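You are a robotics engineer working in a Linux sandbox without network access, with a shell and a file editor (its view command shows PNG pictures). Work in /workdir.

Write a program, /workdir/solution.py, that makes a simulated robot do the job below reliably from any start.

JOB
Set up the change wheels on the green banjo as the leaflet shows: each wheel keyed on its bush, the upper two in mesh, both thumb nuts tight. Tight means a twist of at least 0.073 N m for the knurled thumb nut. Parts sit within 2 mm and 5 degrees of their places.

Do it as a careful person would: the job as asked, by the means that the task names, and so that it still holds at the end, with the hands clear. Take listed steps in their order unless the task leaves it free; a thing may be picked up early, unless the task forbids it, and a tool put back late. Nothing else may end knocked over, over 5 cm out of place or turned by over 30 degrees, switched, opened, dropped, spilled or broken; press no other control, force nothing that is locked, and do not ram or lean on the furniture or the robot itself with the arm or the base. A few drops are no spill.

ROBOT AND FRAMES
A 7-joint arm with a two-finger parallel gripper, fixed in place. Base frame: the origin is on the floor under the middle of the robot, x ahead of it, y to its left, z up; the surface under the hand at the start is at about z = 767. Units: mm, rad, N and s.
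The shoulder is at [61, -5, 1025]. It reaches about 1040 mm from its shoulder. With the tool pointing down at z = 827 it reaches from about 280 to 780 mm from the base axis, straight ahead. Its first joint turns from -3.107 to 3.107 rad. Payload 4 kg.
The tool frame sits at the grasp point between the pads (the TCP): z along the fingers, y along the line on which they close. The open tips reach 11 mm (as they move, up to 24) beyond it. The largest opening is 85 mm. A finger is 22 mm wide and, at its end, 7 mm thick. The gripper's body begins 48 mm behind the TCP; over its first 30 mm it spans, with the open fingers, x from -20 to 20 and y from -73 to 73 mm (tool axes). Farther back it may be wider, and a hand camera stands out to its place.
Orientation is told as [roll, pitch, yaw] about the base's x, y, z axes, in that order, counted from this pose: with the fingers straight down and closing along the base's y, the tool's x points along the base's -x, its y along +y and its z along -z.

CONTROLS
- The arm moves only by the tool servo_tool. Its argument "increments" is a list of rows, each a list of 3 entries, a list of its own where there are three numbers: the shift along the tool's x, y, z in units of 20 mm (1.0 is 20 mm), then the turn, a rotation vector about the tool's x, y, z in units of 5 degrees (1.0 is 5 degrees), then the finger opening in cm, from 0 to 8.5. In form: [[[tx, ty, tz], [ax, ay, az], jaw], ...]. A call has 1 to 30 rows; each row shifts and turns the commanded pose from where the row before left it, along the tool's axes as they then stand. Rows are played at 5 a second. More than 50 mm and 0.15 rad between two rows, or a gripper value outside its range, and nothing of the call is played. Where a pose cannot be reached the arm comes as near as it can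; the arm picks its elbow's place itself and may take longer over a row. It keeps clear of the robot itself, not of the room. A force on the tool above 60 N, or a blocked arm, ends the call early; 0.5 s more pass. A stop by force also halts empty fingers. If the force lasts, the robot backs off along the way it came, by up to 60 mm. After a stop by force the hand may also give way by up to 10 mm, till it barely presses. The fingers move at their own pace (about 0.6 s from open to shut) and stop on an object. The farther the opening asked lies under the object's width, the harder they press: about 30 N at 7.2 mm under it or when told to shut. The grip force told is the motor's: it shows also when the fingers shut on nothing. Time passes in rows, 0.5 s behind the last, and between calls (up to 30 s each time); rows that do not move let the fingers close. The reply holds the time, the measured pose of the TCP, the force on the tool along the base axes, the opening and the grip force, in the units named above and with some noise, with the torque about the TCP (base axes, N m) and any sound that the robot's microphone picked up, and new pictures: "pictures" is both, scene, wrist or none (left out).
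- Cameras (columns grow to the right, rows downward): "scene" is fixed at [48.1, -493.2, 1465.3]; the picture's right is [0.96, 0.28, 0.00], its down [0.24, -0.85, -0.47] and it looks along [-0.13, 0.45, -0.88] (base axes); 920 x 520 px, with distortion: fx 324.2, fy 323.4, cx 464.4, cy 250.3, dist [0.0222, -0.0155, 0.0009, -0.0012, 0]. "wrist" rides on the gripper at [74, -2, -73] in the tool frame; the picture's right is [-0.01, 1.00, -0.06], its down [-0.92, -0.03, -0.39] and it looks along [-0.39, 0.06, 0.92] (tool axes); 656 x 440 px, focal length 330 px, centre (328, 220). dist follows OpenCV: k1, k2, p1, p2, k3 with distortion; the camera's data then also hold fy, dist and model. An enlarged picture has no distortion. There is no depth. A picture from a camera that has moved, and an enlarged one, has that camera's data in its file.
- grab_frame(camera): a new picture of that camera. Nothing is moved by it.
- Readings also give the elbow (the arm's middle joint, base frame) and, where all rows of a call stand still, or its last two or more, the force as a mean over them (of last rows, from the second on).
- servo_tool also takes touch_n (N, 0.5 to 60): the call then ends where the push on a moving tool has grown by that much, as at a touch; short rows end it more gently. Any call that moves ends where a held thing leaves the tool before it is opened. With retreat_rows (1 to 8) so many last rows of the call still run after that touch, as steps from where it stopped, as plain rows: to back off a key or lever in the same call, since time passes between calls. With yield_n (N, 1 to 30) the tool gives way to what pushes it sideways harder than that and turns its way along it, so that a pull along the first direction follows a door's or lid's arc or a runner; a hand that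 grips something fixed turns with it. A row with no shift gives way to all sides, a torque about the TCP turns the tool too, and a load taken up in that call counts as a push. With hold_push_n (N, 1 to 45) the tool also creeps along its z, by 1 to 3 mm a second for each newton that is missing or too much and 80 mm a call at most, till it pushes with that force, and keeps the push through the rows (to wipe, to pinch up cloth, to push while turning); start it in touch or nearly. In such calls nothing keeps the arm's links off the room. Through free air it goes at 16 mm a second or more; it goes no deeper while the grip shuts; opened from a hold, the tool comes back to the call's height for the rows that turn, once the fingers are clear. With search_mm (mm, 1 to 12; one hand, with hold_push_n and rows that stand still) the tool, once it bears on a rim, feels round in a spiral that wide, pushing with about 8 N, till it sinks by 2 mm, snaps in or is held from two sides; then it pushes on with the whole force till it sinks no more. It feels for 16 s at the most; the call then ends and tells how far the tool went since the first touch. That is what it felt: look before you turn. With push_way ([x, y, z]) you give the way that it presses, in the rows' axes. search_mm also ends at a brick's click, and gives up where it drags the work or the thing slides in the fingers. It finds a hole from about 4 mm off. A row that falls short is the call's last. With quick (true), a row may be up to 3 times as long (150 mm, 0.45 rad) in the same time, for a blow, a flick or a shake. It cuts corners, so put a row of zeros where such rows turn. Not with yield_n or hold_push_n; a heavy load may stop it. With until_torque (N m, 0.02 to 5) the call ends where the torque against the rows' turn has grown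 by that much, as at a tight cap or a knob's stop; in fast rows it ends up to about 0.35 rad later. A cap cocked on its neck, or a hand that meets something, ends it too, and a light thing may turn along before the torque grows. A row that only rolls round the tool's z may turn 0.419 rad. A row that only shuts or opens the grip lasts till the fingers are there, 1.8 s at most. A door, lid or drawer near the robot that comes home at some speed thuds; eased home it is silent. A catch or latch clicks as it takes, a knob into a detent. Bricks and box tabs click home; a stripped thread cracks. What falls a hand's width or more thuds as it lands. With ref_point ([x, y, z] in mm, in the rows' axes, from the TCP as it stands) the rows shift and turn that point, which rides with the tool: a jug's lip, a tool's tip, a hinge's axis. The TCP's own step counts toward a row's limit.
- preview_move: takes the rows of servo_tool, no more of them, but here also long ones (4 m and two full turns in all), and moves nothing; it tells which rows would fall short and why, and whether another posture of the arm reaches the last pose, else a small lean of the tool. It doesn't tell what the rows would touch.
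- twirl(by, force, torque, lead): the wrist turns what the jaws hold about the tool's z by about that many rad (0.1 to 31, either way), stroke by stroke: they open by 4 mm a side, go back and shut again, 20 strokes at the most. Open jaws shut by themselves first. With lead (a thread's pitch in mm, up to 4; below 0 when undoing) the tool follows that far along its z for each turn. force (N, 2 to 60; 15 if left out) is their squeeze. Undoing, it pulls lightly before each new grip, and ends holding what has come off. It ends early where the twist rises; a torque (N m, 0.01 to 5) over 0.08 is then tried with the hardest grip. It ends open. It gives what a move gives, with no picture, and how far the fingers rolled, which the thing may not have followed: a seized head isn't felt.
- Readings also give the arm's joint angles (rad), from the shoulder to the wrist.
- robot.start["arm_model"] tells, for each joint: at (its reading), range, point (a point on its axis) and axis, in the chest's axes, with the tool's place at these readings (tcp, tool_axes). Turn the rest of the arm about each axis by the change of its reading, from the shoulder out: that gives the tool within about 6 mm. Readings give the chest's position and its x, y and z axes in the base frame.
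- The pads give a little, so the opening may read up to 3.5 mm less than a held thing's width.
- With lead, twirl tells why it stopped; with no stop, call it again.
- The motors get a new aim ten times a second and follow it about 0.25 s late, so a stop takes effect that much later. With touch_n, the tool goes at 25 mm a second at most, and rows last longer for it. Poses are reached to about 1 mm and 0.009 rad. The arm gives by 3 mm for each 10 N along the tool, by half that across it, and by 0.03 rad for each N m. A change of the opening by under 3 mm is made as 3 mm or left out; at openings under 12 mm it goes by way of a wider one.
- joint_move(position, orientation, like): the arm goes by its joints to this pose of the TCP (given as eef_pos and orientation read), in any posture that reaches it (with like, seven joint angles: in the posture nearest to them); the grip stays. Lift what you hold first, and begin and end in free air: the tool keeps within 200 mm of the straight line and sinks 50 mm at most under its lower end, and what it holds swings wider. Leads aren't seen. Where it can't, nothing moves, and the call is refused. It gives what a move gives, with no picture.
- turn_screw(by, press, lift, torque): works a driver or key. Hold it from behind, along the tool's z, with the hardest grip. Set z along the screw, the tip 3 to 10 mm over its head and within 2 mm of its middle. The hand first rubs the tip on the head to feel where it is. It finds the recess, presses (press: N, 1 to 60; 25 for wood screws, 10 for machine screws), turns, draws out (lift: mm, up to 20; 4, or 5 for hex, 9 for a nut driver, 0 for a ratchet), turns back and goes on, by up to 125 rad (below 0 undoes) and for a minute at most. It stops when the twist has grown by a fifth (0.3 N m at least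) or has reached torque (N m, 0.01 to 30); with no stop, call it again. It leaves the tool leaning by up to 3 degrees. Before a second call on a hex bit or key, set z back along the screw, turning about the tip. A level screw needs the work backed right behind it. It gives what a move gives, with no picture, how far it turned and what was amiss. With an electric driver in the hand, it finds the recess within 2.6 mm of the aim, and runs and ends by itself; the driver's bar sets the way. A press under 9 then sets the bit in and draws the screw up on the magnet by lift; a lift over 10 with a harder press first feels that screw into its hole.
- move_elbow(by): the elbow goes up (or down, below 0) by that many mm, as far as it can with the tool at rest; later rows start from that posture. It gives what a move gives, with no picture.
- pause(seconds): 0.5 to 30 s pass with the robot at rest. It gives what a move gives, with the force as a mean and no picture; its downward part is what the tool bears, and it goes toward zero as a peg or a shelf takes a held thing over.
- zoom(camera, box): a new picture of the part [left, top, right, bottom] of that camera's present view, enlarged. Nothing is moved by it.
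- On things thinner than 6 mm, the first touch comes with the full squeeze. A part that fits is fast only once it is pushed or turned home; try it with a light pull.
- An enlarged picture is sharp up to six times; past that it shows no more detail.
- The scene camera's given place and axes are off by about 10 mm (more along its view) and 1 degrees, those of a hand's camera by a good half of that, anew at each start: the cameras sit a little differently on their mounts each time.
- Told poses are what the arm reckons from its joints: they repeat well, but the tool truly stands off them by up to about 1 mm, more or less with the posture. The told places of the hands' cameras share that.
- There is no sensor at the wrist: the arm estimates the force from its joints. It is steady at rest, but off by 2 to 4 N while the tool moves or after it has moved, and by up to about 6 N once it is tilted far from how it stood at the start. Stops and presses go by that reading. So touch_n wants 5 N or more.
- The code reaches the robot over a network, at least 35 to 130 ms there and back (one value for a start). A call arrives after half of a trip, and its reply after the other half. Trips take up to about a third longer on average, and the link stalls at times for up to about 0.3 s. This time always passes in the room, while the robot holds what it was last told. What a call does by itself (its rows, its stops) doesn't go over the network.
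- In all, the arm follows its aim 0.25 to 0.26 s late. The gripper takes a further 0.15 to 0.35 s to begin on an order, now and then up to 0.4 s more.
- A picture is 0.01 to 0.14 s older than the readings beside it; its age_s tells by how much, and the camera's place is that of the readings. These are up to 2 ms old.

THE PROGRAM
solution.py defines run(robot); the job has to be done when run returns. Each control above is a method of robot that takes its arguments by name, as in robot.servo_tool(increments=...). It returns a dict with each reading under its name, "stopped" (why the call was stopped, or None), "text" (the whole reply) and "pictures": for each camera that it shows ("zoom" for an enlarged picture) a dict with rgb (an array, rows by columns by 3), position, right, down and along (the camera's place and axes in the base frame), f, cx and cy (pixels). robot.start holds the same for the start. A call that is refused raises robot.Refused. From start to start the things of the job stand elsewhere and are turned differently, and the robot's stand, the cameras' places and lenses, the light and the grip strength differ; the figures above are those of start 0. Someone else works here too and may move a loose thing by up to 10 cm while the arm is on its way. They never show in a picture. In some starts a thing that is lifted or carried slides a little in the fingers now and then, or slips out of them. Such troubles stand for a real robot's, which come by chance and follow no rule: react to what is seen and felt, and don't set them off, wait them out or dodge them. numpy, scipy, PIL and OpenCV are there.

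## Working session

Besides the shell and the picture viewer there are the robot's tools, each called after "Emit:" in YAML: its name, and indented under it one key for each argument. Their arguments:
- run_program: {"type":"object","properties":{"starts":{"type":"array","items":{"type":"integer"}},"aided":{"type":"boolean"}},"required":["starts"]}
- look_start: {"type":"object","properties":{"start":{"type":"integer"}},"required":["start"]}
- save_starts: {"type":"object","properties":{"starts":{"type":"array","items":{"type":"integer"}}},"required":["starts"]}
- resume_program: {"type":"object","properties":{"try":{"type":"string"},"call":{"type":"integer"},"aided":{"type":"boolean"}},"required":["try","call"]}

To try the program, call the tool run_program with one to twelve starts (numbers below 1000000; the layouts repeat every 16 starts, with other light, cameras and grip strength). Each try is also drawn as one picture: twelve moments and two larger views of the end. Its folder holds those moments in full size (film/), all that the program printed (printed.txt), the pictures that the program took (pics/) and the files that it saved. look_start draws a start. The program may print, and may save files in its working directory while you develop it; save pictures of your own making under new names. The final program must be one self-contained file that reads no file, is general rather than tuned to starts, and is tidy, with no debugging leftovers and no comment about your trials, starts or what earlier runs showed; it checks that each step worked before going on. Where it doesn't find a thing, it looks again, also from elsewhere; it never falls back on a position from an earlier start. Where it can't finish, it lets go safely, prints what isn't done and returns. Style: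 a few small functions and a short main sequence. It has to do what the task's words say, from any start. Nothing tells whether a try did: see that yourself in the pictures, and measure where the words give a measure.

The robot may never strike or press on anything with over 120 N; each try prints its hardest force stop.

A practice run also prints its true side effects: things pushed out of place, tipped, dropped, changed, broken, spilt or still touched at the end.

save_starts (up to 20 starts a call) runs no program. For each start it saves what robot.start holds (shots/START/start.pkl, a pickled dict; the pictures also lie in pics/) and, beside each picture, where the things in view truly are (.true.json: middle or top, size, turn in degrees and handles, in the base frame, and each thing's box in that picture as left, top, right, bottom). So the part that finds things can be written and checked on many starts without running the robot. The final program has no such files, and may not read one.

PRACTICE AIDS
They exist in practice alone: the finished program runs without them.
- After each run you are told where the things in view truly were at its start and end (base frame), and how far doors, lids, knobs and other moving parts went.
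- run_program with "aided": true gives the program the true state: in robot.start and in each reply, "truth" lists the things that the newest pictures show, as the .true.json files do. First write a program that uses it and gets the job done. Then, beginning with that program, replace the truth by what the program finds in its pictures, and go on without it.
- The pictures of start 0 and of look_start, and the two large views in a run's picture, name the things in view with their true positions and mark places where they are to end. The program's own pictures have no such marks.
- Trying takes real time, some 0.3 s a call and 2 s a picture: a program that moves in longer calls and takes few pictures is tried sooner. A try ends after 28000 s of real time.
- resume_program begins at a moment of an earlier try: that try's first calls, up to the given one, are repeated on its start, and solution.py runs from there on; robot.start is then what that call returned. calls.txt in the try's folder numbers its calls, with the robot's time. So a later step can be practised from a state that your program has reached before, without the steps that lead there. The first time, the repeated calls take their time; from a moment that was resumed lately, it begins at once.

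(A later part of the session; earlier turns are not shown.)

```bash
cd /workdir && wc -l src/* && cat src/a_base.py src/b_view.py
```

```text
  105 src/a_base.py
  116 src/b_view.py
  227 src/c_shapes.py
  120 src/d_find.py
  129 src/e_hand.py
  179 src/f_bench.py
  180 src/g_handle.py
   67 src/h_steps.py
 1123 total
"""Set up the change wheels on the banjo as the leaflet shows.

Lengths are in mm and angles in rad. Poses are 4 x 4 matrices in the base frame. The sizes of
the parts are nominal ones; the kit's true scale is measured on the banjo.
"""
import itertools
from contextlib import suppress
from dataclasses import dataclass, replace
from functools import cached_property

import cv2
import numpy as np
from scipy import ndimage
from scipy.optimize import least_squares
from scipy.spatial import KDTree
from scipy.spatial.transform import Rotation

TAU = 2 * np.pi
UP = np.array([0.0, 0.0, 1.0])
FINGERS_DOWN = np.diag([-1.0, 1.0, -1.0])
SHOULDER = np.array([60.0, 0.0, 1025.0])


class Setback(Exception):
    """A step has not worked."""


# ---------------------------------------------------------------- geometry

def turn(vector):
    return Rotation.from_rotvec(vector).as_matrix()


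def turn_vector(axes):
    return Rotation.from_matrix(axes).as_rotvec()


def pose(position, axes=np.eye(3)):
    return np.block([[axes, np.reshape(position, (3, 1))], [np.zeros(3), 1.0]])


def apply(frame, points):
    return np.asarray(points) @ frame[:3, :3].T + frame[:3, 3]


def shifted(frame, shift):
    return pose(frame[:3, 3] + shift, frame[:3, :3])


def unit(vectors):
    return vectors / (np.linalg.norm(vectors, axis=-1, keepdims=True) + 1e-9)


def heading(angle):
    return np.stack([np.cos(angle), np.sin(angle), np.zeros_like(angle)], axis=-1)


def angle_of(vector):
    return np.arctan2(vector[1], vector[0])


def wrap(angle, period=TAU):
    return (angle + period / 2) % period - period / 2


def bearing(point):
    return angle_of(point - SHOULDER)


def apart(a, b):
    """The level distance between points."""
    return np.linalg.norm((a - b)[..., :2], axis=-1)


def polar(angle, radius, height):
    return SHOULDER * [1, 1, 0] + radius * heading(angle) + height * UP


def grid(xs, ys, zs):
    return np.stack(np.meshgrid(xs, ys, zs), axis=-1).reshape(-1, 3).astype(float)


def tool_axes(yaw, lean=0.0):
    """Fingers down and the camera looking along yaw; a positive lean raises the camera."""
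    return Rotation.from_euler("ZY", [yaw, lean]).as_matrix() @ FINGERS_DOWN


def tool_yaw(tool):
    return angle_of(tool[:3, 1]) - TAU / 4


def tip_reach(opening):
    """How far the fingertips stand out beyond the TCP."""
    return np.interp(opening, [0, 20, 35, 50, 65, 75, 85], [24, 24.2, 23.3, 21, 17.6, 14.5, 10.8])


def finger_boxes(opening):
    """Opposite corners of the boxes that hold one finger, in the tool's frame."""
    gap, tip = opening / 2, tip_reach(opening)
    return np.array([[[-11, gap, tip - 38], [11, gap + 7.5, tip]],
                     [[-9, gap + 6, tip - 38], [9, gap + 12, tip - 4]],
                     [[-9, gap + 6, tip - 38], [9, gap + 16, tip - 12]],
                     [[-20, gap + 6, -48], [20, gap + 32, tip - 36]]])


# ---------------------------------------------------------------- pictures

def told_camera(picture):
    return pose(picture["position"], np.stack([picture[k] for k in ("right", "down", "along")], 1))


class View:
    """A picture of the hand camera, with the tool's pose and opening at that moment."""

    def __init__(self, picture, hand):
        self.rgb, self.f = picture["rgb"], picture["f"]
        self.middle = np.array([picture["cx"], picture["cy"]]) - 0.5
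        self.hand, self.tool, self.opening = hand, hand.tool, hand.width
        self.fields = {}

    @property
    def camera(self):
        return self.tool @ self.hand.mount

    @property
    def eye(self):
        return self.camera[:3, 3]

    def pixel(self, points):
        local = (points - self.eye) @ self.camera[:3, :3]
        return self.middle + self.f * local[..., :2] / np.maximum(local[..., 2:], 1.0)

    def ray(self, pixels):
        """Directions in the camera's axes."""
        return np.c_[(pixels - self.middle) / self.f, np.ones(len(pixels))]

    def px_per_mm(self, point):
        return self.f / max((point - self.eye) @ self.camera[:3, 2], 1.0)

    @cached_property
    def clear(self):
        """1 where the picture shows the scene, 0 on the fingers and at the border."""
        mask = np.pad(np.ones(np.subtract(self.rgb.shape[:2], 4), np.float32), 2)
        for box, side in itertools.product(finger_boxes(self.opening), (1, -1)):
            corners = self.pixel(apply(self.tool, grid(*(box.T + [-1, 1])) * [1, side, 1]))
            cv2.fillConvexPoly(mask, cv2.convexHull(corners.astype(np.int32)), 0)
        return mask

    def sample(self, image, points):
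        """The image's values at an M x N array of points."""
        return cv2.remap(image, self.pixel(points).astype(np.float32), None, cv2.INTER_LINEAR)

    def shows(self, points):
        return self.sample(self.clear, np.reshape(points, (1, -1, 3)))[0] > 0.99

    def plan_view(self, image, corner, size, cell):
        """The image as laid onto the level plane through corner, with rows along y."""
        steps = np.stack([[cell, 0, 0], [0, cell, 0], corner - self.eye], 1)
        lens = np.array([[self.f, 0, self.middle[0]], [0, self.f, self.middle[1]], [0, 0, 1]])
        return cv2.warpPerspective(image, lens @ self.camera[:3, :3].T @ steps, size,
                                   flags=cv2.INTER_LINEAR | cv2.WARP_INVERSE_MAP)

    def edge_field(self, blur):
        """Cosine and sine of twice the edge direction, of length 1 on a clear edge."""
        blur = 2 ** (round(2 * np.log2(max(blur, 0.7))) / 2)
        if blur not in self.fields:
            image = cv2.GaussianBlur(np.sqrt(self.rgb.astype(np.float32) + 10), (0, 0), blur)
            slope = cv2.Scharr(image, -1, 1, 0) + 1j * cv2.Scharr(image, -1, 0, 1)
            power = (abs(slope) ** 2).sum(2)
            floor = 3 * np.median(power) + (4 / blur) ** 2
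            around = cv2.GaussianBlur(power, (0, 0), 2 * blur)
            field = (slope ** 2).sum(2) / (0.7 * power + 0.5 * around + floor) * self.clear
            self.fields[blur] = np.dstack([field.real, field.imag]).astype(np.float32)
        return self.fields[blur]


def match_features(views):
    """Pairs of rays to the same detail: the two tool poses and the two directions."""
    sift = cv2.SIFT_create(1000, contrastThreshold=0.015, enable_precise_upscale=True)
    found = [sift.detectAndCompute(view.rgb, None) for view in views]
    seen = [(view, view.ray(cv2.KeyPoint_convert(spots)), looks)
            for view, (spots, looks) in zip(views, found) if len(spots) > 2]
    pairs = []
    for (a, rays_a, looks_a), (b, rays_b, looks_b) in itertools.combinations(seen, 2):
        if 30 < np.linalg.norm(a.eye - b.eye) < 260:
            pairs += [(a.tool, b.tool, rays_a[best.queryIdx], rays_b[best.trainIdx])
                      for best, second in cv2.BFMatcher().knnMatch(looks_a, looks_b, k=2)
                      if best.distance < 0.7 * second.distance]
    pairs = [pair for pair in pairs if np.linalg.norm(pair[2] - pair[3]) > 0.02]
    if len(pairs) < 30:
        raise Setback("the pictures show too little detail")
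    return [np.array(column) for column in zip(*pairs)]


def triangulate(pairs, mount):
    """Where each pair of rays meets, and by how many mrad it misses."""
    first, second = pairs[0] @ mount, pairs[1] @ mount
    a = np.einsum("nij,nj->ni", first[:, :3, :3], pairs[2])
    b = np.einsum("nij,nj->ni", second[:, :3, :3], pairs[3])
    across, base = np.cross(a, b), second[:, :3, 3] - first[:, :3, 3]
    depth = (np.cross(base, b) * across).sum(1) / (across ** 2).sum(1)
    miss = 1000 * (base * unit(across)).sum(1) / depth
    return first[:, :3, 3] + a * depth[:, None], np.where((depth > 80) & (depth < 900), miss, 999)


def calibrate(hand, views):
    """Correct the camera's place on the hand; return the points that the views share."""
    def mount(error):
        return hand.told_mount @ pose(error[:3], turn(error[3:] / 500))

    def misses(error):
        return np.r_[triangulate(pairs, mount(error))[1], 0.15 * error]

    pairs, error = match_features(views), np.zeros(6)
    for spread in (20.0, 6.0, 2.0):
        error = least_squares(misses, error, loss="cauchy", f_scale=spread).x
    hand.mount = mount(error)
    points, miss = triangulate(pairs, hand.mount)
    return points[abs(miss) < 4]
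```

```bash
cd /workdir && cat src/c_shapes.py src/d_find.py
```

```text
# ---------------------------------------------------------------- models of the parts

NO_EDGES = np.zeros((0, 6))


@dataclass(frozen=True, eq=False)
class Shape:
    """A part about its own z axis, with z = 0 on its lower face and x through its key."""
    name: str
    drums: tuple        # the solid, as cylinders: radius, foot, top
    bore: float
    edges: np.ndarray   # N x 6: points on its sharp edges, and the edges' directions
    marks: np.ndarray   # the same for those edges that tell how it is turned
    teeth: int = 0

    @property
    def radius(self):
        return max(drum[0] for drum in self.drums)

    @property
    def height(self):
        return self.drums[-1][2]


def circle(radius, z, x=0.0):
    angles = np.linspace(0, TAU, int(16 + 3 * radius), endpoint=False)
    return np.c_[radius * heading(angles) + [x, 0, z], heading(angles + TAU / 4)]


def lines(corners, count=4):
    shares = (np.arange(count)[:, None] + 1) / (count + 1)
    return np.vstack([np.c_[a + shares * (b - a), np.tile(unit(b - a), (count, 1))]
                      for a, b in itertools.pairwise(np.array(corners, float))])


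def notch(start, end, z, count):
    """Three sides of a tooth, key or keyway; start and end are each a radius and a half width."""
    return lines([[x, side * y, z] for side in (1, -1) for x, y in (start, end)[::side]], count)


def wheel_shape(teeth):
    pitch = 0.75 * teeth
    tooth = notch((pitch + 0.4, 0.93), (pitch + 1.5, 0.42), 10, 1).reshape(-1, 3)
    rim = [(tooth @ turn(UP * k * TAU / teeth)).reshape(-1, 6) for k in range(teeth)]
    paint = [circle(pitch - 2.15, 10), circle(8.8, 10), circle(8.2, 10)]
    return Shape(f"{teeth} tooth wheel", ((pitch + 1.5, 0, 10),), 8.2, np.vstack(paint),
                 np.vstack(rim + [notch((8.3, 1.9), (10.5, 1.9), 10, 8)]), teeth)


BUSH = Shape(
    "bush", ((11.45, 0, 2.5), (8, 2.5, 23.5)), 5.2,
    np.vstack([circle(5.2, 23.1), circle(5.6, 23.5), circle(7.6, 23.5), circle(8, 23.1),
               circle(8, 2.55), circle(11.1, 2.5), circle(11.5, 2.1), circle(11.5, 0.3),
               circle(5.2, 0.4)]),
    np.vstack([notch((8, 1.2), (9.7, 1.2), 22, 5), notch((8, 1.5), (10, 1.5), 21.7, 5)]
              + [lines([[x, y, 3], [x, y, 22]], 5)
                 for x, y in ((9.7, -1.5), (10, -1.2), (10, 1.2), (9.7, 1.5))]))
KNURL = [lines(11.9 * heading(k * TAU / 18) + [[0, 0, 6], [0, 0, 16]], 3) for k in range(18)]
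NUT = Shape(
    "thumb nut", ((11, 0, 3), (8, 3, 6), (11.9, 6.3, 16)), 4.2,
    np.vstack([circle(11.73, 16), circle(4.3, 15.7), circle(4.66, 16), circle(11.8, 6.8),
               circle(11, 2.9), circle(10.8, 0.1), circle(5.2, 0), circle(4.25, 1), *KNURL]),
    NO_EDGES)
STUD = Shape(
    "stud", ((11, -3, 0), (5, 0, 24), (3.9, 24, 35.5)), 0.0,
    np.vstack([circle(10.8, 0), circle(3.05, 35.5)]), NO_EDGES)
WHEELS = {teeth: wheel_shape(teeth) for teeth in (20, 24, 27, 30, 33, 36)}
STUD_SPACING = 45.6
BANJO = Shape(
    "banjo", STUD.drums, 0.0,
    np.vstack([STUD.edges, STUD.edges + [STUD_SPACING, 0, 0, 0, 0, 0]]),
    np.vstack([circle(13.3, -3, -48), lines([[12, -4.4, -3], [33, -4.4, -3]], 10),
               lines([[12, 4.4, -3], [33, 4.4, -3]], 10)]))
COLLAR_HEIGHT = 20.5
BOARD_HEIGHT = 12.0
SURE = 0.5  # the score from which a fit is believed


@dataclass(frozen=True, eq=False)
class Part:
    """A shape at a pose; score is about the share of its outline that the pictures bear out."""
    shape: Shape
    scale: float
    frame: np.ndarray
    score: float = 0.0

    @property
    def foot(self):
        return self.frame[:3, 3]

    @property
    def axis(self):
        return self.frame[:3, 2]

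    @property
    def centre(self):
        return self.on_axis(self.shape.height / 2)

    @property
    def key(self):
        return angle_of(self.frame[:3, 0])

    @property
    def tilt(self):
        return np.arccos(np.clip(self.axis[2], -1, 1))

    @property
    def lowest(self):
        return min(self.on_axis(z)[2] - self.scale * radius * np.sin(self.tilt)
                   for radius, *ends in self.shape.drums for z in ends)

    def on_axis(self, z):
        return self.foot + self.scale * z * self.axis

    def moved(self, shift=(0, 0, 0), rotation=(0, 0, 0), about=None):
        about, rotation = self.centre if about is None else about, turn(rotation)
        return replace(self, frame=pose(about + shift - rotation @ about, rotation) @ self.frame)

    def carried(self, motion):
        return replace(self, frame=motion @ self.frame)

    def place(self, points):
        return apply(self.frame, self.scale * points)


def outline(part, view, marks=True):
    """The part's edges and contours that the view can see, in the part's own frame."""
    shape = part.shape
    eye = apply(np.linalg.inv(part.frame), view.eye) / part.scale
    edges = [shape.edges] + [shape.marks] * marks
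    for radius, foot, top in shape.drums:
        if len(shape.edges) and not shape.teeth and np.hypot(*eye[:2]) > 2 * radius:
            for side in (1, -1):
                at = radius * heading(angle_of(eye) + side * np.arccos(radius / np.hypot(*eye[:2])))
                count = int((top - foot) * np.hypot(*unit(eye)[:2])) + 1
                edges.append(lines([at + foot * UP, at + top * UP], count))
    edges = np.vstack(edges)
    sight = edges[:, :3] + np.arange(1.2, 30, 0.8)[:, None, None] * unit(eye - edges[:, :3])
    out, z = np.hypot(sight[..., 0], sight[..., 1]), sight[..., 2]
    hidden = [(out > shape.bore + 0.3) & (out < radius - 0.1) & (z > foot) & (z < top)
              for radius, foot, top in shape.drums]
    return edges[~np.any(hidden, axis=(0, 1))]


def project(part, view, edges):
    """Pixels of the edge points, and the edges' normals in the picture."""
    pixels = view.pixel(part.place(edges[:, :3]))
    along = unit(view.pixel(part.place(edges[:, :3] + 0.1 * edges[:, 3:])) - pixels)
    return pixels, along[:, ::-1] * [1, -1]


def agreement(part, views, shifts, slack, marks=True):
    """For each shift of the part: how well edges in the views follow its outline."""
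    total, count, wanted = np.zeros(len(shifts)), np.zeros(len(shifts)), 1
    for view in views:
        edges = outline(part, view, marks)
        normal = project(part, view, edges)[1] @ [1, 1j]
        pixels = view.pixel(part.place(edges[:, :3]) + shifts[:, None]).astype(np.float32)
        field = view.edge_field(slack * view.px_per_mm(part.centre))
        found = cv2.remap(field, pixels, None, cv2.INTER_LINEAR)
        total += found[..., 0] @ (normal ** 2).real + found[..., 1] @ (normal ** 2).imag
        count += cv2.remap(view.clear, pixels, None, cv2.INTER_NEAREST).sum(1)
        wanted += len(edges)
    return total / np.maximum(count, 0.6 * wanted)


def best_of(parts):
    return max(parts, key=lambda part: part.score)


def search(guesses, views, slack, shifts=np.zeros((1, 3)), marks=True):
    """The guess and shift that suit the views best."""
    def best_shift(part):
        scores = agreement(part, views, shifts, slack, marks)
        return replace(part.moved(shifts[scores.argmax()]), score=scores.max())
    return best_of(map(best_shift, guesses))


def nearest_edges(part, view, reach, marks):
    """For each outline point in sight, the clearest edge within reach along its normal."""
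    edges = outline(part, view, marks)
    pixels, normals = project(part, view, edges)
    reach = max(reach * view.px_per_mm(part.centre), 2.0)
    steps = np.arange(-reach - 3, reach + 3, 0.2)
    probes = (pixels[:, None] + steps[:, None] * normals[:, None]).astype(np.float32)
    image = cv2.GaussianBlur(view.rgb.astype(np.float32), (0, 0), 1.0)
    profiles = cv2.remap(image, probes, None, cv2.INTER_LINEAR, borderMode=cv2.BORDER_REPLICATE)
    slopes = np.linalg.norm(ndimage.gaussian_filter1d(profiles, 3, axis=1, order=1), axis=2)
    peaks = slopes * (slopes == ndimage.maximum_filter1d(slopes, 3, axis=1))
    peaks *= np.exp(-(steps / reach) ** 2)
    weights = np.minimum(peaks.max(1), 1) * view.shows(part.place(edges[:, :3]))
    found = pixels + steps[peaks.argmax(1), None] * normals
    return edges[:, :3], found, normals * weights[:, None] / view.px_per_mm(part.centre)


def refine(part, views, tilts=False, scales=False, marks=True, reaches=(1.2, 0.7, 0.4, 0.25)):
    """Fit the part's pose, and if asked its tilt and scale, to the edges near its outline."""
    free = np.array([1, 1, 1, tilts, tilts, marks, scales])

    def varied(change):
        change = change * free
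        rotation = np.r_[change[3:5], 0] + change[5] * part.axis
        if tilts:
            rotation = part.frame[:3, :3] @ change[3:6]
        return replace(part.moved(change[:3], rotation / 20), scale=part.scale + change[6] / 100)

    def misses(change):
        trial = varied(change)
        return np.concatenate([0.05 * change] + [
            ((view.pixel(trial.place(points)) - found) * normals).sum(1)
            for view, (points, found, normals) in zip(views, seen)])

    for reach in reaches:
        seen = [nearest_edges(part, view, reach, marks) for view in views]
        part = varied(least_squares(misses, np.zeros(7), loss="cauchy", f_scale=reach / 4).x)
    return search([part], views, 0.15, marks=marks)


def turned_copies(part, count):
    return [part.moved(rotation=part.axis * k * TAU / count) for k in range(count)]


def square(reach, step, heights=(0,)):
    side = np.arange(-reach, reach + step / 2, step)
    return grid(side, side, heights)


# ---------------------------------------------------------------- finding things

def texture(view):
    """Fine detail at even contrast; the fourth channel tells where it is valid."""
    light = np.log(view.rgb.astype(np.float32) + 12)
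    detail = cv2.GaussianBlur(light, (0, 0), 0.8) - cv2.GaussianBlur(light, (0, 0), 2.2)
    contrast = np.sqrt(cv2.GaussianBlur((detail ** 2).sum(2), (0, 0), 2.5) + 0.03 ** 2)
    return np.dstack([detail / contrast[..., None], view.clear]) * view.clear[..., None]


class Relief:
    """Heights above the bench, from the level at which overlapping views agree best."""
    CELL = 1.25

    def __init__(self, views, table):
        eyes = np.array([view.eye[:2] for view in views])
        self.views, self.table = views, table
        self.corner = np.r_[eyes.min(0) - 170, table]
        size = tuple(int(n) for n in (np.ptp(eyes, axis=0) + 340) / self.CELL)
        textures = [texture(view) for view in views]
        self.heights, best = np.zeros(size[::-1]), np.full(size[::-1], 0.3)
        for height in np.arange(0, 44, 1.5):
            match = self.match(textures, size, height)
            self.heights[match > best] = height
            best = np.maximum(best, match)
        self.heights = ndimage.median_filter(self.heights, 3)

    def match(self, textures, size, height):
        total, squares = np.zeros((2, *size[::-1], 4), np.float32)
        for view, image in zip(self.views, textures):
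            laid = view.plan_view(image, self.corner + height * UP, size, self.CELL)
            cv2.accumulate(laid, total)
            cv2.accumulateSquare(laid, squares)
        colours = np.float32([1, 1, 1, 0])
        count, own = total[..., 3], squares @ colours
        shared = (total ** 2 @ colours - own) / np.maximum(count * (count - 1), 4)
        own = cv2.GaussianBlur(own / np.maximum(count, 1), (0, 0), 1.6)
        return cv2.GaussianBlur(shared, (0, 0), 1.6) / (own + 0.08)

    def tops(self):
        """Points on whatever stands above the bench."""
        rows, columns = np.nonzero(self.heights > 4)
        return self.corner + np.c_[self.CELL * columns, self.CELL * rows, self.heights[rows, columns]]

    def forget(self, part):
        rows, columns = np.indices(self.heights.shape)
        away = apart(self.CELL * np.dstack([columns, rows]), (part.centre - self.corner)[:2])
        under = away < part.shape.radius + 6
        self.heights[under] = np.minimum(self.heights[under], part.lowest - self.table)

    def views_of(self, point):
        views = sorted(self.views, key=lambda view: np.linalg.norm(view.eye - point))
        return [view for view in views if view.shows(point + square(12, 24)).all()][:4]

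    def candidates(self, guesses):
        """Where parts that lie like the guesses may be, the likeliest first."""
        found, views = [], {}
        for guess in guesses:
            top = 2 * guess.centre[2] - guess.lowest - self.table
            level = (abs(self.heights - top + 2) < 4).astype(np.float32)
            across = int(1.6 * guess.shape.radius / self.CELL)
            rows, columns = np.nonzero(cv2.blur(level, (across, across)) > 0.15)
            cells = np.c_[columns, rows, 0 * rows][(rows + columns) % 2 == 0]
            places = self.corner * [1, 1, 0] + self.CELL * cells
            tiles = 40 * np.round(places / 40)
            for tile in np.unique(tiles, axis=0):
                if tuple(tile) not in views:
                    views[tuple(tile)] = self.views_of(tile + (self.table + 20) * UP)
                shifts = places[(tiles == tile).all(1)] - tile
                found.append(search([guess.moved(tile)], views[tuple(tile)], 0.8, shifts, False))
        kept = []
        for part in sorted(found, key=lambda part: -part.score)[:300]:
            if all(np.linalg.norm(part.centre - other.centre) > 18 for other in kept):
                kept.append(part)
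        return kept


def resting_poses(shape, scale, place):
    """The ways in which a part can lie at a place on the bench, also on a board or the banjo."""
    def lying(tilt, count, levels):
        for k, level in itertools.product(range(count), levels):
            part = Part(shape, scale, pose([0, 0, 0], turn(tilt * heading(k * TAU / count))))
            yield part.moved(place + [*-part.centre[:2], scale * level - part.lowest])

    levels = (0, BOARD_HEIGHT, COLLAR_HEIGHT - 3)
    flat = [*lying(0, 1, levels), *lying(TAU / 2, 1, levels)]
    if shape.teeth:
        return [*flat[:3], *lying(0.36, 10, [0]), *lying(0.25, 8, [BOARD_HEIGHT])]
    return [*flat, *lying(1.72 if shape is BUSH else TAU / 4, 20, levels[:2])]


def find_key(part, views):
    """Turn a located bush or wheel till its key, or its teeth and keyway, suit the views."""
    def support(copy):
        count = min(len(outline(copy, view)) for view in views)
        return count and search([copy], views, 0.15).score * count ** 0.3

    if part.shape.marks is NO_EDGES:
        return part
    marks_only = replace(part, shape=replace(part.shape, edges=NO_EDGES))
    copies = turned_copies(marks_only, 15 * (part.shape.teeth or 20))
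    return replace(max(copies, key=support), shape=part.shape)


def polish(guesses, views, shifts, tilts):
    """The best fit that grows out of the guesses and shifts, leaving the key aside."""
    rough = sorted((search([guess], views, 0.5, shifts, False) for guess in guesses),
                   key=lambda part: -part.score)
    fits = [refine(part, views, marks=False) for part in rough[:4]]
    fits += [refine(part, views, tilts=True, marks=False, reaches=(0.7, 0.5, 0.4, 0.25))
             for part in fits if tilts or np.sin(part.tilt) > 0.02]
    return best_of(fits)


def locate(guesses, views, reach):
    """The precise pose of the part that lies within reach of one of the guesses."""
    part = polish(guesses, views, square(reach, 0.8), False)
    return refine(find_key(part, views), views, np.sin(part.tilt) > 0.02, reaches=(0.4, 0.25))
```

```bash
cd /workdir && cat src/e_hand.py src/f_bench.py
```

```text
# ---------------------------------------------------------------- the hand

def wrist_spin(tool):
    """The tool's yaw against the arm; the last joint's stop lies where this wraps."""
    return (tool_yaw(tool) - bearing(tool[:3, 3])) % TAU


def stretch(tool):
    """The distance from the shoulder to the wrist."""
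    return np.linalg.norm(apply(tool, [0, 0, -309]) - SHOULDER)


def within_reach(tool):
    return 340 < stretch(tool) < 720 and 0.4 < wrist_spin(tool) < TAU - 0.4


def drawn_in(tool):
    """The pose, moved toward the base as far as the arm's length demands."""
    while stretch(tool) > 700 and apart(tool[:3, 3], SHOULDER) > 300:
        tool = shifted(tool, -10 * heading(bearing(tool[:3, 3])))
    return tool


def path(start, end, pace=40.0):
    """Poses from start to end, round the base and clear of the last joint's stop."""
    def coordinates(tool):
        place, lean = tool[:3, 3], turn_vector(tool_axes(tool_yaw(tool)).T @ tool[:3, :3])
        return np.r_[bearing(place), apart(place, SHOULDER), place[2], wrist_spin(tool), lean]

    a, b = coordinates(start), coordinates(end)
    length = np.linalg.norm((b - a)[:3] * [max(a[1], b[1]), 1, 1])
    angle = abs((b - a)[[0, 3]].sum()) + np.linalg.norm((b - a)[4:])
    return [pose(polar(*c[:3]), tool_axes(c[0] + c[3]) @ turn(c[4:]))
            for c in np.linspace(a, b, int(max(length / pace, angle / 0.14)) + 2)[1:]]


def room(tool, opening, points):
    """The gap between the hand, taken as a few boxes, and the points; below 0 if they meet."""
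    body = [[[-38, 0, -300], [38, 73, -48]], [[-62, 0, -160], [98, 45, -68]]]
    boxes = np.vstack([finger_boxes(opening), body])
    local = apply(np.linalg.inv(tool), points)
    local[:, 1] = abs(local[:, 1])
    outside = local - np.clip(local, boxes[:, :1], boxes[:, 1:])
    gaps = np.r_[np.linalg.norm(outside, axis=2).min(0), [100] * 3]
    return np.sort(gaps)[:3].mean() - 0.05 * (gaps == 0).sum()


class Hand:
    """The arm with its gripper and camera."""

    def __init__(self, robot):
        self.robot, self.jaw, self.held = robot, 85.0, None
        self.read(robot.start)
        self.aim = self.tool
        self.lens = robot.start["pictures"]["wrist"]
        self.mount = self.told_mount = np.linalg.inv(self.tool) @ told_camera(self.lens)

    def read(self, reply):
        axes = Rotation.from_euler("xyz", reply["orientation"]).as_matrix() @ FINGERS_DOWN
        self.tool, self.width = pose(reply["eef_pos"], axes), reply["width"]
        self.elbow_swing = abs(reply["joint angles"][2])
        self.reply = reply  #D
        if "row's line" not in (reply["stopped"] or "row's line") or "short by" in reply["text"]: log("   !", brief(reply))  #D
        return reply["stopped"]

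    def unwind(self, place):
        """Take the plain posture, with the elbow up and the wrist unturned."""
        facing = bearing(place)
        self.read(self.robot.joint_move(position=place.tolist(), orientation=[0, 0, facing + 0.5],
                                        like=[facing, 0.4, 0, 1.6, 0, 1.1, -2.6]))
        self.aim = pose(place, tool_axes(facing + 0.5))

    def play(self, poses, **options):
        """Go through the poses; return why the robot stopped on the way, if it did."""
        for first in range(0, len(poses), 30):
            way = [self.aim, *poses[first:first + 30]]
            steps = [np.linalg.inv(a) @ b for a, b in itertools.pairwise(way)]
            rows = [[(step[:3, 3] / 20).tolist(),
                     (np.degrees(turn_vector(step[:3, :3])) / 5).tolist(), self.jaw / 10]
                    for step in steps]
            stop = self.read(self.robot.servo_tool(increments=rows, **options))
            self.aim = self.tool if stop else way[-1]
            if stop and "row's line" in stop:
                self.aim = min(path(way[0], way[-1], 0.1),
                               key=lambda tool: np.linalg.norm(tool - self.tool))
            if stop:
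                return stop
        return None

    def move(self, *stations, rest=2):
        legs = [path(a, b) for a, b in itertools.pairwise([self.aim, *stations])]
        if self.play(sum(legs, []) + [stations[-1]] * rest):
            raise Setback("a move was stopped")

    def arrive(self, *stations):
        """Move through free air, and raise the elbow if turns of the wrist have swung it out."""
        self.move(*stations, rest=3)
        if self.elbow_swing > 0.4:
            self.read(self.robot.move_elbow(by=200))
        self.aim = shifted(self.aim, (self.tool - self.aim)[:3, 3] / 2)

    def feel(self, target, pace=3.0, force=7.0):
        """Go slowly to the target; False if the tool touched something first."""
        return not self.play(path(self.aim, target, pace), touch_n=force)

    def grip(self, opening):
        self.jaw = min(opening, 85.0)
        self.play([self.aim] * 2)

    def look_from(self, place, yaw, lean=0.0, point=None, span=0.0):
        self.arrive(drawn_in(pose(place, tool_axes(yaw, lean))))
        return self.look(point, span)

    def look(self, point=None, span=0.0):
        """A picture; with a point, an enlarged one of that many mm around it."""
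        if point is None:
            picture = self.robot.grab_frame(camera="wrist")["pictures"]["wrist"]
        else:
            wide = View(self.lens, self)
            size = np.array(wide.rgb.shape[1::-1])
            half = size / 2 * np.clip(span * wide.px_per_mm(point) / size[1], 1 / 6, 1)
            middle = np.clip(wide.pixel(point), half, size - half)
            box = np.r_[middle - half, middle + half].astype(int).tolist()
            picture = self.robot.zoom(camera="wrist", box=box)["pictures"]["zoom"]
        self.tool = told_camera(picture) @ np.linalg.inv(self.told_mount)
        record(picture, self)  #D
        return View(picture, self)


# ---------------------------------------------------------------- the bench

def nearer_end_first(hand, spins):
    return spins if wrist_spin(hand.aim) < TAU / 2 else spins[::-1]


def look_out(hand, facing, height):
    """Views from high up across the bench, to the left and to the right."""
    return [hand.look_from(polar(facing + step, 420, height), facing + step + spin, -0.3)
            for spin in nearer_end_first(hand, (0.6, TAU - 0.6)) for step in (-0.17, 0, 0.17)]


def look_around(hand, middle):
    """Views of a point from all sides, with the tool leaning to and fro."""
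    yaws = bearing(middle) + nearer_end_first(hand, np.linspace(0.6, TAU - 0.6, 10))
    return [hand.look_from(middle + 135 * UP + 130 * lean * heading(yaw), yaw, lean)
            for yaw, lean in zip(yaws, itertools.cycle((0.45, 0.1, -0.25)))]


def commonest_level(points):
    levels = points[:, 2]
    if len(levels) < 10:
        raise Setback("the bench is not in sight")
    counts, steps = np.histogram(levels, np.arange(levels.min(), levels.max() + 6, 3))
    return np.median(levels[abs(levels - steps[counts.argmax()] - 1.5) < 4])


def green_plate(views, level):
    """The middle and direction of the long green plate that the views show at this level."""
    corner, votes = np.array([-640.0, -700.0, level]), 0
    for view in views:
        red, green, blue = cv2.split(cv2.blur(view.rgb, (3, 3)) + np.float32(8))
        greenish = (green > 1.1 * red) & (green ** 2 > 1.1 * red * blue)
        votes += view.plan_view((greenish - np.float32(0.4)) * view.clear, corner, (700, 700), 2)
    near = cv2.circle(np.zeros((700, 700), np.uint8), (350, 350), 380, 1, -1)
    mask = cv2.morphologyEx(near * (votes > 0.7), cv2.MORPH_CLOSE, np.ones((5, 5)))
    cv2.imwrite(f"green{len(SHOTS)}.png", mask * 255)  #D
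    plates = []
    for blob in cv2.findContours(mask, cv2.RETR_EXTERNAL, cv2.CHAIN_APPROX_SIMPLE)[0]:
        (x, y), (a, b), angle = cv2.minAreaRect(2 * blob)
        if 130 < max(a, b) < 230 and 50 < min(a, b) < 110 and cv2.contourArea(2 * blob) > a * b / 2:
            plates.append((corner + [x, y, 0], np.radians(angle + 90 * (b > a))))
    if not plates:
        raise Setback("the banjo is not in sight")
    return min(plates, key=lambda plate: apart(plate[0], SHOULDER))


def face_banjo(hand, start):
    """Turn toward the banjo; return its rough middle and the views from high in front of it."""
    for facing in (bearing(start), 0.0, -0.7, 0.7):
        with suppress(Setback):
            for _ in range(3):
                views = look_out(hand, facing, start[2])
                points = calibrate(hand, views)
                level = commonest_level(points[abs(start[2] - points[:, 2] - 300) < 150])
                log("facing", facing, level, (hand.mount - hand.told_mount)[:3, 3])  #D
                middle = green_plate(views, level + 5)[0]
                if abs(bearing(middle) - facing) < 0.15:
                    return middle, views
                facing = bearing(middle)
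    raise Setback("the banjo is nowhere in sight")


def fit_banjo(views, level):
    middle, direction = green_plate(views, level)
    guesses = [Part(BANJO, scale, pose(middle - 14 * heading(yaw), turn(yaw * UP)))
               for scale in (0.93, 0.99, 1.05)
               for yaw in direction + np.add.outer([0, TAU / 2], [-0.06, 0, 0.06]).ravel()]
    banjo = search(guesses, views[::2], 0.7, square(12, 1.5, (-4, -1, 2, 5)))
    log("green", middle, direction, banjo.score, banjo.foot)  #D
    return refine(banjo, views, scales=True, reaches=(2, 1.2, 0.7, 0.4))


def leaflet_face(points, table):
    """Points spread over the leaning sheet on which most of the high details lie."""
    high = points[(points[:, 2] > table + 60) & (apart(points, SHOULDER) < 1000)]
    if len(high) < 20:
        return np.zeros((0, 3))
    a, b, c = high[np.random.default_rng(0).integers(len(high), size=(3, 300))]
    normals = unit(np.cross(b - a, c - a))
    near = (abs(high @ normals.T - (a * normals).sum(1)) < 3) & (abs(normals[:, 2]) > 0.1)
    on, normal = high[near[:, near.sum(0).argmax()]], normals[near.sum(0).argmax()]
    along = unit(np.cross(UP, normal))
    axes = np.stack([along, np.cross(normal, along), normal])
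    low, top = np.percentile(on @ axes.T, [1, 99], axis=0)
    face = grid(np.arange(low[0] - 40, top[0] + 48, 8), np.arange(low[1] - 200, top[1] + 150, 8),
                [(low[2] + top[2]) / 2]) @ axes
    log("leaflet", len(high), len(on), normal, top - low)  #D
    return face[face[:, 2] > table]


class Bench:
    """What is known of the workplace: the banjo, the leaflet and the lie of the loose things."""

    def __init__(self, hand, start):
        self.hand, self.fitted = hand, ([], [])
        self.middle, views = face_banjo(hand, start)
        self.table = self.middle[2] - BOARD_HEIGHT
        around, survey = look_around(hand, self.middle), self.sweep()
        points = calibrate(hand, views + around + survey)
        level = commonest_level(points[apart(points, self.middle) < 50])
        log("level", level, (hand.mount - hand.told_mount)[:3, 3])  #D
        self.measure(fit_banjo(around, level))
        self.leaflet = leaflet_face(points, self.table)
        self.relief = Relief(survey + around, self.table)

    def sweep(self):
        """Overlapping views of the bench on both sides of the banjo."""
        radius = apart(self.middle, SHOULDER)
        facings = bearing(self.middle) + np.linspace(-480, 440, 22) / (radius + 70)
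        return [self.hand.look_from(polar(facing, radius + out, self.table + 170), facing + 1.4, 0.25)
                for facing, out in zip(facings, itertools.cycle((-70, 60, 120, 10)))]

    def measure(self, banjo):
        """The kit's scale and the banjo's exact place, from pairs of enlarged views."""
        between = banjo.place(np.array([STUD_SPACING / 2, 0, 15]))
        spins = nearer_end_first(self.hand, np.linspace(0.8, TAU - 0.8, 4))
        pairs = [[self.hand.look_from(between + turn(yaw * UP) @ [35, side, 70], yaw, 0.3, between, 110)
                  for side in (-50, 50)] for yaw in bearing(between) + spins]
        fits = [refine(banjo, pair, scales=True) for pair in pairs]
        for fit in fits: log("pair %.4f %.2f" % (fit.scale, fit.score), fit.foot, np.degrees(fit.key))  #D
        self.scale = np.median([fit.scale for fit in fits])
        self.banjo = refine(replace(banjo, scale=self.scale), sum(pairs, []))
        self.table = self.banjo.foot[2] - COLLAR_HEIGHT * self.scale
        log("banjo %.4f %.4f %.2f" % (banjo.scale, self.scale, self.banjo.score), self.banjo.foot, self.table)  #D
        if self.banjo.score < 0.3:
            raise Setback("the studs are not in sight")

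    def stud(self, index):
        along = index * STUD_SPACING * self.scale * heading(self.banjo.key)
        return replace(self.banjo.moved(along), shape=STUD)

    def lying_at(self, shape, place):
        return resting_poses(shape, self.scale, np.r_[place[:2], self.table])

    def above(self, tool):
        """The pose at the height at which a held part clears everything but the leaflet."""
        return shifted(tool, (self.table + 108 - tool[2, 3]) * UP)

    def obstacles(self, part):
        """Points on the other things that the hand could meet when it is at the part."""
        rims = [other.place(circle(other.shape.radius, other.shape.height)[:, :3])
                for index in (0, 1) for other in [self.stud(index), *self.fitted[index]]]
        points = np.vstack([self.relief.tops()[::3], *rims])
        away, rise = apart(points, part.centre), points[:, 2] - part.lowest
        points = points[(away > part.shape.radius * self.scale + 4.5) & (rise > 3) & (rise > away / 4 - 15)]
        return np.vstack([points, self.leaflet[apart(self.leaflet, part.centre) < 300]])

    def travel(self, target):
        """Go up and across, to above the target."""
        stations = [self.above(self.hand.aim), self.above(target)]
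        if min(room(tool, self.hand.jaw, self.leaflet) for tool in path(*stations)) < 20:
            stations[1:1] = [pose(polar(bearing(tool[:3, 3]), 500, tool[2, 3]), tool[:3, :3])
                             for tool in stations]
        self.hand.arrive(*stations)

    def examine(self, shape, place):
        """Go and see how a part of this shape lies near the place."""
        yaw = bearing(place) + nearer_end_first(self.hand, (0.8, -0.8))[0]
        self.hand.jaw = 85
        self.travel(drawn_in(self.above(pose(place + 10 * heading(yaw), tool_axes(yaw)))))
        view = self.hand.look(place, 2 * shape.radius + 30)
        part = locate(self.lying_at(shape, place), [view], 10)
        log("examine", shape.name, place, part.centre - place, "tilt", np.degrees(part.tilt), "score", part.score)  #D
        return part

    def find(self, shape):
        """A loose part of this shape; the bench is surveyed anew if none is where it was."""
        for tries in (1, 3, 6):
            guesses = [guess for guess in self.relief.candidates(self.lying_at(shape, np.zeros(3)))
                       if all(apart(guess.centre, self.stud(index).foot) > 8 for index in (0, 1))]
            for guess in guesses[:tries]:
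                part = self.examine(shape, guess.centre)
                if part.score > SURE:
                    return part
            self.relief = Relief(self.sweep(), self.table)
        raise Setback(f"no loose {shape.name} is in sight")
```

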